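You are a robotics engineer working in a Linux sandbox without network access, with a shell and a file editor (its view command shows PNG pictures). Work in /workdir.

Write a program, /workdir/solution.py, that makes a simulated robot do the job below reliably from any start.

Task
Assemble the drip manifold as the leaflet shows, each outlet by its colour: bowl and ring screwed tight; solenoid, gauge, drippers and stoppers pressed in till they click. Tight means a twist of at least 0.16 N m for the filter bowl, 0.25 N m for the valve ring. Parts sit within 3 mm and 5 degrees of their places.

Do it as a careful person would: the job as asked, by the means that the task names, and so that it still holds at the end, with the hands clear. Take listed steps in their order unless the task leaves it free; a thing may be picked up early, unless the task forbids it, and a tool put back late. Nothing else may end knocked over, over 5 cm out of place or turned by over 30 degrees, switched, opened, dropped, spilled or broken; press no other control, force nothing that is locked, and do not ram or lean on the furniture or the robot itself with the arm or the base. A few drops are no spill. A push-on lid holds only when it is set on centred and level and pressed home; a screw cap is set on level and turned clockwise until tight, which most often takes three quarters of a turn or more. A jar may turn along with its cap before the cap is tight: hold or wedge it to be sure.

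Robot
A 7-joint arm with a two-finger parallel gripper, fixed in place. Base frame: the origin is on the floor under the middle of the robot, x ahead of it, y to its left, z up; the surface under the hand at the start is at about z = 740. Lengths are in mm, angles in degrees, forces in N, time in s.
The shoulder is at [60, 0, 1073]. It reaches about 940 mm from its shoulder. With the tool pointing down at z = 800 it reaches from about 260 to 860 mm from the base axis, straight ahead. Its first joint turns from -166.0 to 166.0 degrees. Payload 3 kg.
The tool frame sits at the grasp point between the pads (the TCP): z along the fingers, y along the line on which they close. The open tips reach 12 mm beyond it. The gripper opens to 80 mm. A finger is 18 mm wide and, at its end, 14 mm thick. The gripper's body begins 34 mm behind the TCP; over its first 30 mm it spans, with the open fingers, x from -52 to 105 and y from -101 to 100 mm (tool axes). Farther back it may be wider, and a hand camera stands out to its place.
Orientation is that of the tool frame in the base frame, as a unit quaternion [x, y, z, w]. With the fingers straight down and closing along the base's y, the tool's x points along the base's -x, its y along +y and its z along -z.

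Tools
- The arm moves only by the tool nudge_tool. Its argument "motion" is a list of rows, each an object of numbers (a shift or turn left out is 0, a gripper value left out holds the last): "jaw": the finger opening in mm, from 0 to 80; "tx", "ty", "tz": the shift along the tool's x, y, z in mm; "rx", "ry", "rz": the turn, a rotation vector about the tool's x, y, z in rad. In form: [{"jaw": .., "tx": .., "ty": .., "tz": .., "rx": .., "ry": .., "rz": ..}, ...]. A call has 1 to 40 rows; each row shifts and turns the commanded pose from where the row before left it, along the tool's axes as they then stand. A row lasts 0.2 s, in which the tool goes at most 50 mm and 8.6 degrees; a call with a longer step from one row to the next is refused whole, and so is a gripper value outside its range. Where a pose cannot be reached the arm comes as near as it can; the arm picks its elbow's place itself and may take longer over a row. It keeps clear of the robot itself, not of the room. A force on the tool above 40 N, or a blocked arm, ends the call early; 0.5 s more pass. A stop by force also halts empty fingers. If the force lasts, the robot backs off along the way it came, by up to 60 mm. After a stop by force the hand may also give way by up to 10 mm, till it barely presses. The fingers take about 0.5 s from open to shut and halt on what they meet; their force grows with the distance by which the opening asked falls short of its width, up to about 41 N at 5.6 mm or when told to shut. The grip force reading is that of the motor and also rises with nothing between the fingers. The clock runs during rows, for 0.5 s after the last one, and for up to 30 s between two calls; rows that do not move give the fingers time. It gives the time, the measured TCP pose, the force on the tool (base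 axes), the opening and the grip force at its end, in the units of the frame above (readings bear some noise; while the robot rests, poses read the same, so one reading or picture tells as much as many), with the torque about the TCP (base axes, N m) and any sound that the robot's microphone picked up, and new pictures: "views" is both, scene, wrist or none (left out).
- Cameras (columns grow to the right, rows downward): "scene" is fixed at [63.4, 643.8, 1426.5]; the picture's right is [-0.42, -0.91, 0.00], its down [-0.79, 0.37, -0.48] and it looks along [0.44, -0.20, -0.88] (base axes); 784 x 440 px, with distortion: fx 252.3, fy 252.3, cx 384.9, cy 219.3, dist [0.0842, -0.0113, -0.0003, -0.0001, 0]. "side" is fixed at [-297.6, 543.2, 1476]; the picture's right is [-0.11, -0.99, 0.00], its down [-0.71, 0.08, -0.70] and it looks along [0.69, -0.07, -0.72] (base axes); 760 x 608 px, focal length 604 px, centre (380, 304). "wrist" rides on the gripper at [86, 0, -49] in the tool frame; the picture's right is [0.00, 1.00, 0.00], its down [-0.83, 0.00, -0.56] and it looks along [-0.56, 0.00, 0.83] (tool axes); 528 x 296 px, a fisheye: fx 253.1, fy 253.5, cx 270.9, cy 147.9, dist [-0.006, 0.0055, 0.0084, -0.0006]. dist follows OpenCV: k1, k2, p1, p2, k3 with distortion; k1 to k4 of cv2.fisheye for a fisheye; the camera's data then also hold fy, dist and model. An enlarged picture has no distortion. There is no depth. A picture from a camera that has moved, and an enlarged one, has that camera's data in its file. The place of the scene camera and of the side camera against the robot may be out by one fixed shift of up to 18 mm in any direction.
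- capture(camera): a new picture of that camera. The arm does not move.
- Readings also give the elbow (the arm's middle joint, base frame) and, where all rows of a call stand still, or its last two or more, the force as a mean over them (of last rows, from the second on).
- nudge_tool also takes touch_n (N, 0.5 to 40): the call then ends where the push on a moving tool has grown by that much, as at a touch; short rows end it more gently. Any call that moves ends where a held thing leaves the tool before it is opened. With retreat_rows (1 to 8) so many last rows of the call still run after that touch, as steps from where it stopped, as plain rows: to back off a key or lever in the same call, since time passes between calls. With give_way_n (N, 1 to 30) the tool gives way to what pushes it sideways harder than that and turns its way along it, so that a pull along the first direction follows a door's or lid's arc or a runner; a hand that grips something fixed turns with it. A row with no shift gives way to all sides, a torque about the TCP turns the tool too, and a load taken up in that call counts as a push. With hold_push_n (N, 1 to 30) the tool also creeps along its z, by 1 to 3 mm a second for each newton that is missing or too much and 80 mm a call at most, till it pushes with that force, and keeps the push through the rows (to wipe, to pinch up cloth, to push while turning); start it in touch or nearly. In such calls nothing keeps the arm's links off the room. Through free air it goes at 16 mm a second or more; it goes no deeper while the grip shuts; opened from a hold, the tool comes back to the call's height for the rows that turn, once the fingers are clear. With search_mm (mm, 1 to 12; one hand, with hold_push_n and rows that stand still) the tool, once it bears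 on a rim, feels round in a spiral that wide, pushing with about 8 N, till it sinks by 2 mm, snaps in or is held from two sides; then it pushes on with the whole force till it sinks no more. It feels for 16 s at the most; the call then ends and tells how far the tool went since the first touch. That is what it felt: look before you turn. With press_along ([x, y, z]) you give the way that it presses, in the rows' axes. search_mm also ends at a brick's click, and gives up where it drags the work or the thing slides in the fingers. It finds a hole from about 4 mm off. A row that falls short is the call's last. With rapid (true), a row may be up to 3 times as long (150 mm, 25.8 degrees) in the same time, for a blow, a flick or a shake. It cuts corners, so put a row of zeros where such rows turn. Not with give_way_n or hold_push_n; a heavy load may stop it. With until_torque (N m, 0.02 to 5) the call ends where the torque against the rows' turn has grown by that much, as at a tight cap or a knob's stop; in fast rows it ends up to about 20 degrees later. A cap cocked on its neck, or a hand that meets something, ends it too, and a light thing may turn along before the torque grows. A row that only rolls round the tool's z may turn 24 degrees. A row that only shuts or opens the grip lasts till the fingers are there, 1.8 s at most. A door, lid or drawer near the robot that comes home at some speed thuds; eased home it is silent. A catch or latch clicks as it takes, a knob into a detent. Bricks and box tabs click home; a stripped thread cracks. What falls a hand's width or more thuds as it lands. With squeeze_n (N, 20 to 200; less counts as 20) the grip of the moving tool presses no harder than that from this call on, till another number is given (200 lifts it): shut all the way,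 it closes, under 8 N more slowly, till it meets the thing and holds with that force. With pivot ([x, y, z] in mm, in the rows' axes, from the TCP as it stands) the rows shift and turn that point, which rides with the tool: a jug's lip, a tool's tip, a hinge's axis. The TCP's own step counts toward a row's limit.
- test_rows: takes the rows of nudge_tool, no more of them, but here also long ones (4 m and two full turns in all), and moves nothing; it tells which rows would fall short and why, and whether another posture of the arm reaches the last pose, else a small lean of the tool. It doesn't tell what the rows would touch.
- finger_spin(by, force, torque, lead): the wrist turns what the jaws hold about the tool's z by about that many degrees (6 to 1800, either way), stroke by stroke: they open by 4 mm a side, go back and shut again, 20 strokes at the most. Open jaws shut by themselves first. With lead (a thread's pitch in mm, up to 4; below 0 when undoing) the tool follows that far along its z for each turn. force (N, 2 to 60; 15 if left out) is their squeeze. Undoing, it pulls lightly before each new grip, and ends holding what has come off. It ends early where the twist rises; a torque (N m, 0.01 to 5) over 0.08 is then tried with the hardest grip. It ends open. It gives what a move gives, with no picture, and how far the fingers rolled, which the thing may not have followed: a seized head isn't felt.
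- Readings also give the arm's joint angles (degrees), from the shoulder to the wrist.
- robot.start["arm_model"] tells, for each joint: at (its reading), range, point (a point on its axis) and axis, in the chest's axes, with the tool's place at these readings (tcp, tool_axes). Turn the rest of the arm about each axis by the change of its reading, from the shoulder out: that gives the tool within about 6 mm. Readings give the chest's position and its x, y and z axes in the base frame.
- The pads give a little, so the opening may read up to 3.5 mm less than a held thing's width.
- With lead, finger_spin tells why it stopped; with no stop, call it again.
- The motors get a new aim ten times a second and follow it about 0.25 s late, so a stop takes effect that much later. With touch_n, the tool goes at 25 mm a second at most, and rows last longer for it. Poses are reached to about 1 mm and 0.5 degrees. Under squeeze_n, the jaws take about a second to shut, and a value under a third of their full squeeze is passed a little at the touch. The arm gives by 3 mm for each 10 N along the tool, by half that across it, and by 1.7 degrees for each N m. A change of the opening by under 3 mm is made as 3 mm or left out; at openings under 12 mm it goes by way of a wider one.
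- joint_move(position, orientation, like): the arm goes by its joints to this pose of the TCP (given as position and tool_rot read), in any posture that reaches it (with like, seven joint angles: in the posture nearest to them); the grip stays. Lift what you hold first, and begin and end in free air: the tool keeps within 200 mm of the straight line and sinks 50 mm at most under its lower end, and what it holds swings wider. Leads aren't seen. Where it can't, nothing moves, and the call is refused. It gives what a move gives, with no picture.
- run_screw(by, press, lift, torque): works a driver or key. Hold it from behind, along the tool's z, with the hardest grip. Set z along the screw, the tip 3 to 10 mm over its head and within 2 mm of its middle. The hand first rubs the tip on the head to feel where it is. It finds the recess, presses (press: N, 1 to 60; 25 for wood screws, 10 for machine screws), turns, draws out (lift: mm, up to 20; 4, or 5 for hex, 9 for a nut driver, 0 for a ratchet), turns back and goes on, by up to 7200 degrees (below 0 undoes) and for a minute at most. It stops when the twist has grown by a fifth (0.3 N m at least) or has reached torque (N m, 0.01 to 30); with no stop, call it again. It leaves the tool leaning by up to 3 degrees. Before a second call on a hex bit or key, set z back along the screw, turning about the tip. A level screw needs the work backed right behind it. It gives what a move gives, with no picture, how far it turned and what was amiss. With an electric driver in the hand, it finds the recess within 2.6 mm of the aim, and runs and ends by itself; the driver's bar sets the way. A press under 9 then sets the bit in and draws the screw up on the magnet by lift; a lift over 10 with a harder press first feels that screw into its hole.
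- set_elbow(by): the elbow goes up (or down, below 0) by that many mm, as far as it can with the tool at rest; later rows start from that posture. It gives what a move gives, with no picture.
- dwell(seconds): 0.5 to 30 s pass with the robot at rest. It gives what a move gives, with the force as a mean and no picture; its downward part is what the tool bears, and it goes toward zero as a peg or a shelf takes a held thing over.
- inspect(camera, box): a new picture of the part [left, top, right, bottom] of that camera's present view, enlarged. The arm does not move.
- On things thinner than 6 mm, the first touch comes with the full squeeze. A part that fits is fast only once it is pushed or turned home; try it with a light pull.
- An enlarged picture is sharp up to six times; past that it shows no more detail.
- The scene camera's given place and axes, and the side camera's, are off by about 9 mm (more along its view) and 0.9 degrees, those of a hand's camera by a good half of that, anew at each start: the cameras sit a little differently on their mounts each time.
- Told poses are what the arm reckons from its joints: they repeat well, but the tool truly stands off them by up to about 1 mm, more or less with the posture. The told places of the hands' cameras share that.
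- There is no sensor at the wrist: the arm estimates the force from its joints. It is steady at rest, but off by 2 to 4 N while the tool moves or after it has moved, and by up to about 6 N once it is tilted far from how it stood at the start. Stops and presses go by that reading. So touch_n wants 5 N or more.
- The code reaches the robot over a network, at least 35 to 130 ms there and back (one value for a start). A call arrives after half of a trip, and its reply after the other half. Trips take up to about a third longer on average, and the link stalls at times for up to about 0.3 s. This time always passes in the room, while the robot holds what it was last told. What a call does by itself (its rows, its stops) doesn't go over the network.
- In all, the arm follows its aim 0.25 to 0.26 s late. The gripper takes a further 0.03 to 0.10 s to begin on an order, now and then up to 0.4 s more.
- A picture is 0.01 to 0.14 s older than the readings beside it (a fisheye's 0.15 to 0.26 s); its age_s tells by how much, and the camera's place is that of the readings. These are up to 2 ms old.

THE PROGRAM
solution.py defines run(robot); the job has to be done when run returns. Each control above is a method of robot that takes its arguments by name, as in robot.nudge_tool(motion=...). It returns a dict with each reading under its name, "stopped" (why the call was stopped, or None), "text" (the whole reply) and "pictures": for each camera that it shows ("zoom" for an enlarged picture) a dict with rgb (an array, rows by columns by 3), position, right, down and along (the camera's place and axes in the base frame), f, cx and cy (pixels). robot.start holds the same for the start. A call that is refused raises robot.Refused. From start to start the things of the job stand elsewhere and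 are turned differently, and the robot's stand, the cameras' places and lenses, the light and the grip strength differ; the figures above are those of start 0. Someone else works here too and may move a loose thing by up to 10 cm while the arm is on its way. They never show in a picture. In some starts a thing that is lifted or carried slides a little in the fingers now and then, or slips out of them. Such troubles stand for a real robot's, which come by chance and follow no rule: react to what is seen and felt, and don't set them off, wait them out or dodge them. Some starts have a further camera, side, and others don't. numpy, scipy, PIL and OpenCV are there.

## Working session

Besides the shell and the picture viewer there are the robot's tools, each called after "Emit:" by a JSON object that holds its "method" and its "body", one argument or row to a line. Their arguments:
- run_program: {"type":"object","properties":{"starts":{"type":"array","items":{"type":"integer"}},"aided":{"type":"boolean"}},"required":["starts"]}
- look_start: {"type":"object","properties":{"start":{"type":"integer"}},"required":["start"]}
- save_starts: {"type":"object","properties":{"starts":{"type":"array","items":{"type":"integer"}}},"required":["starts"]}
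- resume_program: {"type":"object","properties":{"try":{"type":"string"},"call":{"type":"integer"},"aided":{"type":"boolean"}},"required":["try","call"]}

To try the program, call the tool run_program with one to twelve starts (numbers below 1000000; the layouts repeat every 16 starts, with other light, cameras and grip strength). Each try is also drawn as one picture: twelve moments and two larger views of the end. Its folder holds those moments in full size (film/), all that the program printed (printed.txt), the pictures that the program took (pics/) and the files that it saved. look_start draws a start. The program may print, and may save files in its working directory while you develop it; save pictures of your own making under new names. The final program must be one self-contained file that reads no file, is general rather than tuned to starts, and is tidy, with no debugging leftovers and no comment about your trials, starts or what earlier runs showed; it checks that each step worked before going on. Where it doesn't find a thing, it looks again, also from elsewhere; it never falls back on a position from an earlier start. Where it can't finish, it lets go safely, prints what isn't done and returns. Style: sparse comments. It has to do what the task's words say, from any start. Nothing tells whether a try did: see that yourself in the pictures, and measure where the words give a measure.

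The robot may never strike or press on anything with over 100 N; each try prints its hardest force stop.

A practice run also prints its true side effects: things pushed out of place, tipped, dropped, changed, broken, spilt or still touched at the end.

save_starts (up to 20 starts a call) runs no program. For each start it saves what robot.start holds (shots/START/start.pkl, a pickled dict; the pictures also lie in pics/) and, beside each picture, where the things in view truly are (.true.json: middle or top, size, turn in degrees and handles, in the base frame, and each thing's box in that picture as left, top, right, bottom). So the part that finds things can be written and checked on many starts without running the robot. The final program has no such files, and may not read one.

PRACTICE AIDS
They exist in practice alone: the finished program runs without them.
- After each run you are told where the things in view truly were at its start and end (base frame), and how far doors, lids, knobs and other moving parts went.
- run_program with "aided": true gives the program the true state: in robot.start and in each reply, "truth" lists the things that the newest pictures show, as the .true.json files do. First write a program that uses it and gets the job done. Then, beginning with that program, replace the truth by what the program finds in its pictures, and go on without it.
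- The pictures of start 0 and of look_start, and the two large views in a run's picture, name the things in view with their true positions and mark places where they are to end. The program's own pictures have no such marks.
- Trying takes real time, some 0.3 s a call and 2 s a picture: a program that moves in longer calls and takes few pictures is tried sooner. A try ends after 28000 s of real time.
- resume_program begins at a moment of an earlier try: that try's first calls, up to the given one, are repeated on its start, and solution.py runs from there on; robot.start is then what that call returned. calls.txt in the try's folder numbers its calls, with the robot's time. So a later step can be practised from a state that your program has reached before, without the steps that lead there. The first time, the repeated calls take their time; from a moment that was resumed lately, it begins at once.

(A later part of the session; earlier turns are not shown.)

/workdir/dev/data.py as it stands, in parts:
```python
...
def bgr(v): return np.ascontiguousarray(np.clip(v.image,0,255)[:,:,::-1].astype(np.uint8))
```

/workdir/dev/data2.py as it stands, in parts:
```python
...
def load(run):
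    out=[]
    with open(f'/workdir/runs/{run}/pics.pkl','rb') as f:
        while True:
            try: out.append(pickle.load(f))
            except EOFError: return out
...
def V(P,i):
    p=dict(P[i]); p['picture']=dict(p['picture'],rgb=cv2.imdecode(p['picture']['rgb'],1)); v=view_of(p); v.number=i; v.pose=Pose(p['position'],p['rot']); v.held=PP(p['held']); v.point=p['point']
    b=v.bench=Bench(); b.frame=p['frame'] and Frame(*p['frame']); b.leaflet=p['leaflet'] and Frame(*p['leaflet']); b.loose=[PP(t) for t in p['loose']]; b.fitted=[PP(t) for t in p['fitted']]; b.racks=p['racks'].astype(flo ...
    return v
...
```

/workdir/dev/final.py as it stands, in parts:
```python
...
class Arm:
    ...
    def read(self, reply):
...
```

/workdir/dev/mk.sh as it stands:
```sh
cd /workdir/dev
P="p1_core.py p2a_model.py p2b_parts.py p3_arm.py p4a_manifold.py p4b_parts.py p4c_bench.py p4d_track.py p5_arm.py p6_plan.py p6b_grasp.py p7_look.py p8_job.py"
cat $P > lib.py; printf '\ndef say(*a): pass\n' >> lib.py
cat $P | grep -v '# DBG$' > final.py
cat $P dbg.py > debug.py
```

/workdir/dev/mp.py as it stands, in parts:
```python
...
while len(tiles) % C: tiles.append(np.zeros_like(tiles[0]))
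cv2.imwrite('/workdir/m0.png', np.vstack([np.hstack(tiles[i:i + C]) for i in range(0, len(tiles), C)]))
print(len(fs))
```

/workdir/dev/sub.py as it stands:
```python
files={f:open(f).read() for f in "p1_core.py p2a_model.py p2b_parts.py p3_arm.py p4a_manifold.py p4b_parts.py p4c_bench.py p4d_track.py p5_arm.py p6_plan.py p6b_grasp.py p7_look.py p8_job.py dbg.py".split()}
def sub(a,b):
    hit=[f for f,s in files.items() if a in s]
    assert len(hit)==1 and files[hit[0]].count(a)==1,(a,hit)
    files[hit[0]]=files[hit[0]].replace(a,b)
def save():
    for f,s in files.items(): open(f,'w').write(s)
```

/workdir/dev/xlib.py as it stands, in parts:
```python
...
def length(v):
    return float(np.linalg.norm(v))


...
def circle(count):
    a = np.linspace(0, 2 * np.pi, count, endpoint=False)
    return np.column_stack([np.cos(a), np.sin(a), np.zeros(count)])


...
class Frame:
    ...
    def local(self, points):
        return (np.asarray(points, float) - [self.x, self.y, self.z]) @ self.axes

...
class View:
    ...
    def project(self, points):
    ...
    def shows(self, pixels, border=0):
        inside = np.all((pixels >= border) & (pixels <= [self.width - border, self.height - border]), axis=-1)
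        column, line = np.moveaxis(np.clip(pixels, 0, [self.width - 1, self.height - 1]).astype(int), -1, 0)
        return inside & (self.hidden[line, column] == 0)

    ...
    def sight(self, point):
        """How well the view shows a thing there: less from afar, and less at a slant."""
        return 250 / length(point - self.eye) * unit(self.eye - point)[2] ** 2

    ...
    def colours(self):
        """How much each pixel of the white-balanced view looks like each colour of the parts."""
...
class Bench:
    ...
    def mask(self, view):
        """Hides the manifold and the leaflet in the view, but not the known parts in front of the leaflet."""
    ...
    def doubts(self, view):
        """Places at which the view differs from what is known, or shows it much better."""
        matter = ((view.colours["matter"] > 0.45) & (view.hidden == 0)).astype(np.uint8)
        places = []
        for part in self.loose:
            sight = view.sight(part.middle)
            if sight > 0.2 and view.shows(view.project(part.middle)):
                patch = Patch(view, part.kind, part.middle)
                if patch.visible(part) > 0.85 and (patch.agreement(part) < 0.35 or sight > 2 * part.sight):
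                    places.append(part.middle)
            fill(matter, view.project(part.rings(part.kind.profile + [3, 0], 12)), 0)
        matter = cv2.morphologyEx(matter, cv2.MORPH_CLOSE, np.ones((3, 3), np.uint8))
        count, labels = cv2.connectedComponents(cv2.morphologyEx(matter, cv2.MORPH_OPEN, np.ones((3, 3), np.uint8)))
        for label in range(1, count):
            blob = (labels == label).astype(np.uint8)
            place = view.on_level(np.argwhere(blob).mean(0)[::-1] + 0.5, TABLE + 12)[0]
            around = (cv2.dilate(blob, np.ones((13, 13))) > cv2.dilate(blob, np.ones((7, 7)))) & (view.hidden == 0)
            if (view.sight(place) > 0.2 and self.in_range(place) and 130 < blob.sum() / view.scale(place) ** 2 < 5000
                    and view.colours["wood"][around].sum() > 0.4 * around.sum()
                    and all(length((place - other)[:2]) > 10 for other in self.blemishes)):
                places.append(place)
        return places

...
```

```bash
cd /workdir/dev; cat > t34.py <<'EOF'
from data2 import *
P = load('029_start205'); T = np.array([533, -38, 750.]); ims = []
for i, p in enumerate(P):
    if i > 124 and p['point'] is None:
        v = V(P, i); px = v.project(T)
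        if v.shows(px, 3):
            v.bench.mask(v); D = v.bench.doubts(v)
            print(i, p['why'][:30], px.round(), 'sight %.2f' % v.sight(T), 'hidden', v.hidden[int(px[1]), int(px[0])], 'doubt', min([length(d - T) for d in D], default=999).__round__(), v.bench.frame.local(T).round())
            if v.sight(T) > 0.2:
                im = bgr(v); cv2.circle(im, tuple(map(int, px)), 18, (0, 255, 255), 1); cv2.putText(im, str(i), (5, 22), 0, .7, (255,255,255), 2); ims.append(im)
ims = ims[:9]
while len(ims) % 3: ims.append(ims[0] * 0)
cv2.imwrite('/workdir/m0.png', np.vstack([np.hstack(ims[i:i + 3]) for i in range(0, len(ims), 3)]))
EOF
python3 t34.py
```

```text
125 picture<scan<search<recover<do [137. 134.] sight 0.56 hidden 0 doubt 355 [ 345. -249.   10.]
166 picture<scan<pick<_clumsy<fetc [512. 271.] sight 0.02 hidden 0 doubt 465 [ 345. -250.   10.]
202 picture<scan<survey<find<fetch [195.  22.] sight 0.49 hidden 0 doubt 999 [ 344. -249.   10.]
203 picture<scan<survey<find<fetch [370.  85.] sight 0.57 hidden 0 doubt 349 [ 344. -249.   10.]
223 picture<scan<survey<find<fetch [ 54. 147.] sight 0.21 hidden 0 doubt 999 [ 344. -249.   10.]
224 picture<scan<survey<find<fetch [172.  83.] sight 0.57 hidden 0 doubt 361 [ 344. -249.   10.]
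226 picture<scan<survey<find<fetch [49. 86.] sight 0.21 hidden 0 doubt 245 [ 344. -249.   10.]
230 picture<scan<survey<find<fetch [ 23. 205.] sight 0.11 hidden 0 doubt 249 [ 344. -249.   10.]
234 picture<scan<survey<find<fetch [ 17. 282.] sight 0.05 hidden 0 doubt 603 [ 344. -249.   10.]
238 picture<scan<survey<find<fetch [ 8. 85.] sight 0.10 hidden 0 doubt 642 [ 344. -249.   10.]
240 picture<scan<survey<find<fetch [90. 66.] sight 0.29 hidden 0 doubt 999 [ 344. -249.   10.]
241 picture<scan<survey<find<fetch [215.  65.] sight 0.64 hidden 0 doubt 356 [ 344. -249.   10.]
258 picture<scan<survey<find<fetch [196.  23.] sight 0.49 hidden 0 doubt 999 [ 344. -249.   10.]
259 picture<scan<survey<find<fetch [369.  85.] sight 0.57 hidden 0 doubt 349 [ 344. -249.   10.]
281 picture<scan<survey<find<fetch [ 53. 146.] sight 0.21 hidden 0 doubt 999 [ 344. -249.   10.]
282 picture<scan<survey<find<fetch [173.  84.] sight 0.57 hidden 0 doubt 360 [ 344. -249.   10.]
284 picture<scan<survey<find<fetch [49. 87.] sight 0.21 hidden 0 doubt 245 [ 344. -249.   10.]
288 picture<scan<survey<find<fetch [ 23. 206.] sight 0.11 hidden 0 doubt 251 [ 344. -249.   10.]
292 picture<scan<survey<find<fetch [ 17. 283.] sight 0.05 hidden 0 doubt 484 [ 344. -249.   10.]
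```

View /workdir/m0.png

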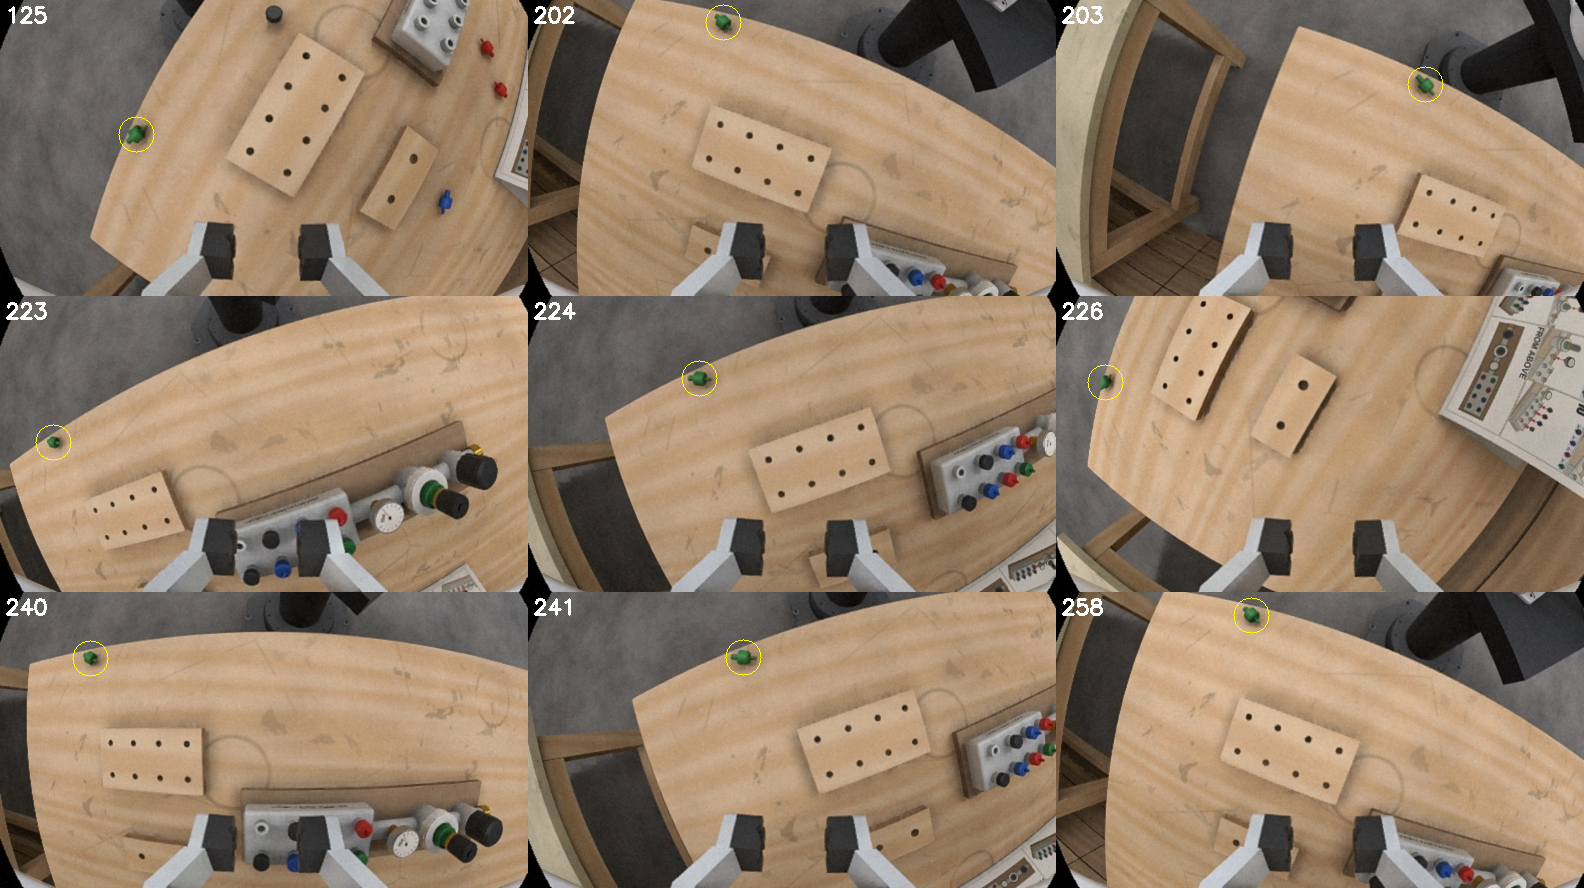

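```bash
cd /workdir/dev; python3 - <<'EOF'
from sub import *
sub('''        matter = ((view.colours["matter"] > 0.45) & (view.hidden == 0)).astype(np.uint8)
        places = []
''', '''        matter = ((view.colours["matter"] > 0.45) & (view.hidden == 0)).astype(np.uint8)
        if self.missed:  # at the bench's edge it would merge with the floor
            top = (view.colours["wood"] > 0.5).astype(np.uint8) | view.hidden
            matter &= cv2.morphologyEx(top, cv2.MORPH_CLOSE, cv2.getStructuringElement(cv2.MORPH_ELLIPSE, (61, 61)))
        places = []
''')
save()
EOF
sh mk.sh; export OMP_NUM_THREADS=1 OPENBLAS_NUM_THREADS=1; sed -i "s/v.bench.mask(v); D/v.bench.mask(v); v.bench.missed = STOPPER; D/; s/print(i, p\['why'\]\[:30\], px.round()/print(i, len(D), px.round()/" t34.py; python3 t34.py; grep -A22 "== spring" ../runs/029_start205/log.txt | cut -c1-170; grep -B12 -A3 SEARCH ../runs/029_start211/log.txt | cut -c1-150
```

```text
125 3 [137. 134.] sight 0.56 hidden 0 doubt 3 [ 345. -249.   10.]
166 2 [512. 271.] sight 0.02 hidden 0 doubt 465 [ 345. -250.   10.]
202 1 [195.  22.] sight 0.49 hidden 0 doubt 21 [ 344. -249.   10.]
203 2 [370.  85.] sight 0.57 hidden 0 doubt 3 [ 344. -249.   10.]
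223 2 [ 54. 147.] sight 0.21 hidden 0 doubt 3 [ 344. -249.   10.]
224 3 [172.  83.] sight 0.57 hidden 0 doubt 2 [ 344. -249.   10.]
226 4 [49. 86.] sight 0.21 hidden 0 doubt 11 [ 344. -249.   10.]
230 3 [ 23. 205.] sight 0.11 hidden 0 doubt 249 [ 344. -249.   10.]
234 2 [ 17. 282.] sight 0.05 hidden 0 doubt 603 [ 344. -249.   10.]
238 1 [ 8. 85.] sight 0.10 hidden 0 doubt 642 [ 344. -249.   10.]
240 1 [90. 66.] sight 0.29 hidden 0 doubt 3 [ 344. -249.   10.]
241 3 [215.  65.] sight 0.64 hidden 0 doubt 2 [ 344. -249.   10.]
258 1 [196.  23.] sight 0.49 hidden 0 doubt 21 [ 344. -249.   10.]
259 2 [369.  85.] sight 0.57 hidden 0 doubt 3 [ 344. -249.   10.]
281 2 [ 53. 146.] sight 0.21 hidden 0 doubt 3 [ 344. -249.   10.]
282 3 [173.  84.] sight 0.57 hidden 0 doubt 2 [ 344. -249.   10.]
284 4 [49. 87.] sight 0.21 hidden 0 doubt 12 [ 344. -249.   10.]
288 3 [ 23. 206.] sight 0.11 hidden 0 doubt 251 [ 344. -249.   10.]
292 4 [ 17. 283.] sight 0.05 hidden 0 doubt 484 [ 344. -249.   10.]
== spring t 256.0
 pick spring [-366.1 -105.2    9. ] tilt 0 pitch 0 cost 0.1 t 256.0
    learn [-309. -150.] [('bonnet', 1, 0.89), ('bonnet', 1, 0.89), ('bonnet', 115, 0.51)] 70
    learn [-175. -161.] [] 71
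    learn [-366. -105.] [('spring', 90, 0.67), ('spring', 0, 0.63), ('spring', 0, 0.62)] 72
  TROUBLE the spring isn't where it was t 262.6
 pick spring [-366.4 -105.2    8.7] tilt 90 pitch -28 cost 5.9 t 266.9
    learn [-244. -144.] [] 74
    learn [-366. -105.] [('spring', 0, 0.86), ('spring', 90, 0.75), ('spring', 90, 0.67)] 75
  TROUBLE the spring isn't where it was t 272.2
 pick spring [-366.9 -103.9    8.9] tilt 0 pitch 0 cost 0.2 t 276.6
    learn [-367. -104.] [('spring', 0, 0.69), ('spring', 90, 0.67), ('spring', 0, 0.67)] 77
  seen [-0.6 -1.1 -0. ] 0.0
  in hand [-0.   0.  20.3] w 17.4 78
  carry [25, 67, 113, 113, 113, 117] t 288.6
  track [-0.2  0.9  0. ] score 0.53/0.50 n398 79
  port [-0.1  0.1  0. ] 41 1 80
  aim yaw -40 cost 1.2 lift 0 [ 60.  22.   2. 120.  -1.  39. -33.]
     sink 0.6 [ 0.3 -0.1] [-0.4 -0.4 -0.2] 
     sink 0.7 [-0.4  0.5] [-0.5 -0.8 -0.2] 
     sink 0.3 [0.1 0.2] [-1.7  0.   1.6] 
  home? [ 0.4 -0.3  0.7] tilt 0.6 score 0.80 agree 0.58 81
== bonnet t 315.2
 pick green dripper [ 102.8 -174.6   10. ] tilt 90 pitch 45 cost 3.8 t 673.5
    learn [-109. -280.] [] 136
    learn [ 103. -175.] [('green dripper', 90, 0.8), ('green dripper', 89, 0.78), ('green dripper', 90, 0.62)] 137
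  seen [ 0.4  0.5 -0. ] 0.2
  in hand [10.1 -0.  20.4] w 18.8 138
  carry [25, 34, 36, 79, 97, 121, 121, 109, 115] t 686.9
  track [ 1.7  1.1 -0.8] score 0.24/0.12 n395 139
  port [-0.8 -0.6  0.4] 152 4 140
  aim yaw 40 cost 1.6 lift 0 [  -8.   29.    3.  109.   29.   78. -151.]
     sink 11.3 [0.5 0.2] [-2.7  0.6  4.7] 
     sink 11.2 [0.5 0.2] [-2.8  0.5  5.7] 
     sink 10.5 [-0.4  0.5] [-3.6  0.7  8.6] 
  SEARCH 10.5
   found [-1.7  0.8  1.8] [-1.7 -0.8  1.8]
     sink 5.7 [-1.5  0.8] [-1.  -0.6  7.6] 
     sink 5.6 [-1.5  0.9] [-1.9 -0.6 10.4] 
--
     sink 4.4 [-0.  -0.2] [-4.4 -2.5 16.5] 
     sink 3.6 [-0.4 -0.5] [-2.5 -3.5 16.2] snap
== blue dripper t 785.5
 pick blue dripper [ 192.7 -210.6    9.9] tilt 90 pitch 45 cost 1.7 t 785.5
    learn [ 193. -211.] [('blue dripper', 90, 0.78), ('blue dripper', 90, 0.78), ('blue dripper', 90, 0.6)] 151
  seen [0.6 0.6 0. ] 0.7
  in hand [10.1  0.  19.3] w 18.8 152
  carry [25, 34, 34, 40, 65, 88, 88, 86, 88, 87, 115] t 798.4
  track [1.5 1.3 0. ] score 0.26/0.11 n395 153
  port [-0.  -0.   0.4] 143 5 154
  aim yaw 40 cost 1.6 lift 0 [ -13.   31.    0.  105.   25.   83. -155.]
     sink 9.6 [-0.8  1. ] [-6.8  1.6  9.9] 
  SEARCH 9.6
   found [-1.7  1.   1.9] [-1.9 -0.6  1.9]
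     sink 5.6 [-1.6  1.3] [ 0.3 -1.   5.8] 
     sink 5.6 [-1.5  1.3] [-0.5 -0.9  8.8] 
```

```bash
cd /workdir/dev; export OMP_NUM_THREADS=1 OPENBLAS_NUM_THREADS=1; sh mk.sh; awk 'length>120' final.py; cp final.py ../solution.py; wc -l ../solution.py; python -c "import ast;ast.parse(open('/workdir/solution.py').read())"; grep -n "DBG\|open(" ../solution.py | head
```

```text
2152 ../solution.py
1200:    def is_open(self, port):
1694:            ports = [port for port in (GAUGE_PORT, *OUTLETS) if bench.is_open(port)]
1867:                         and bench.is_open(port) and length(port.top - own.top) < (80 if step.kind is BOWL else 60)]
```

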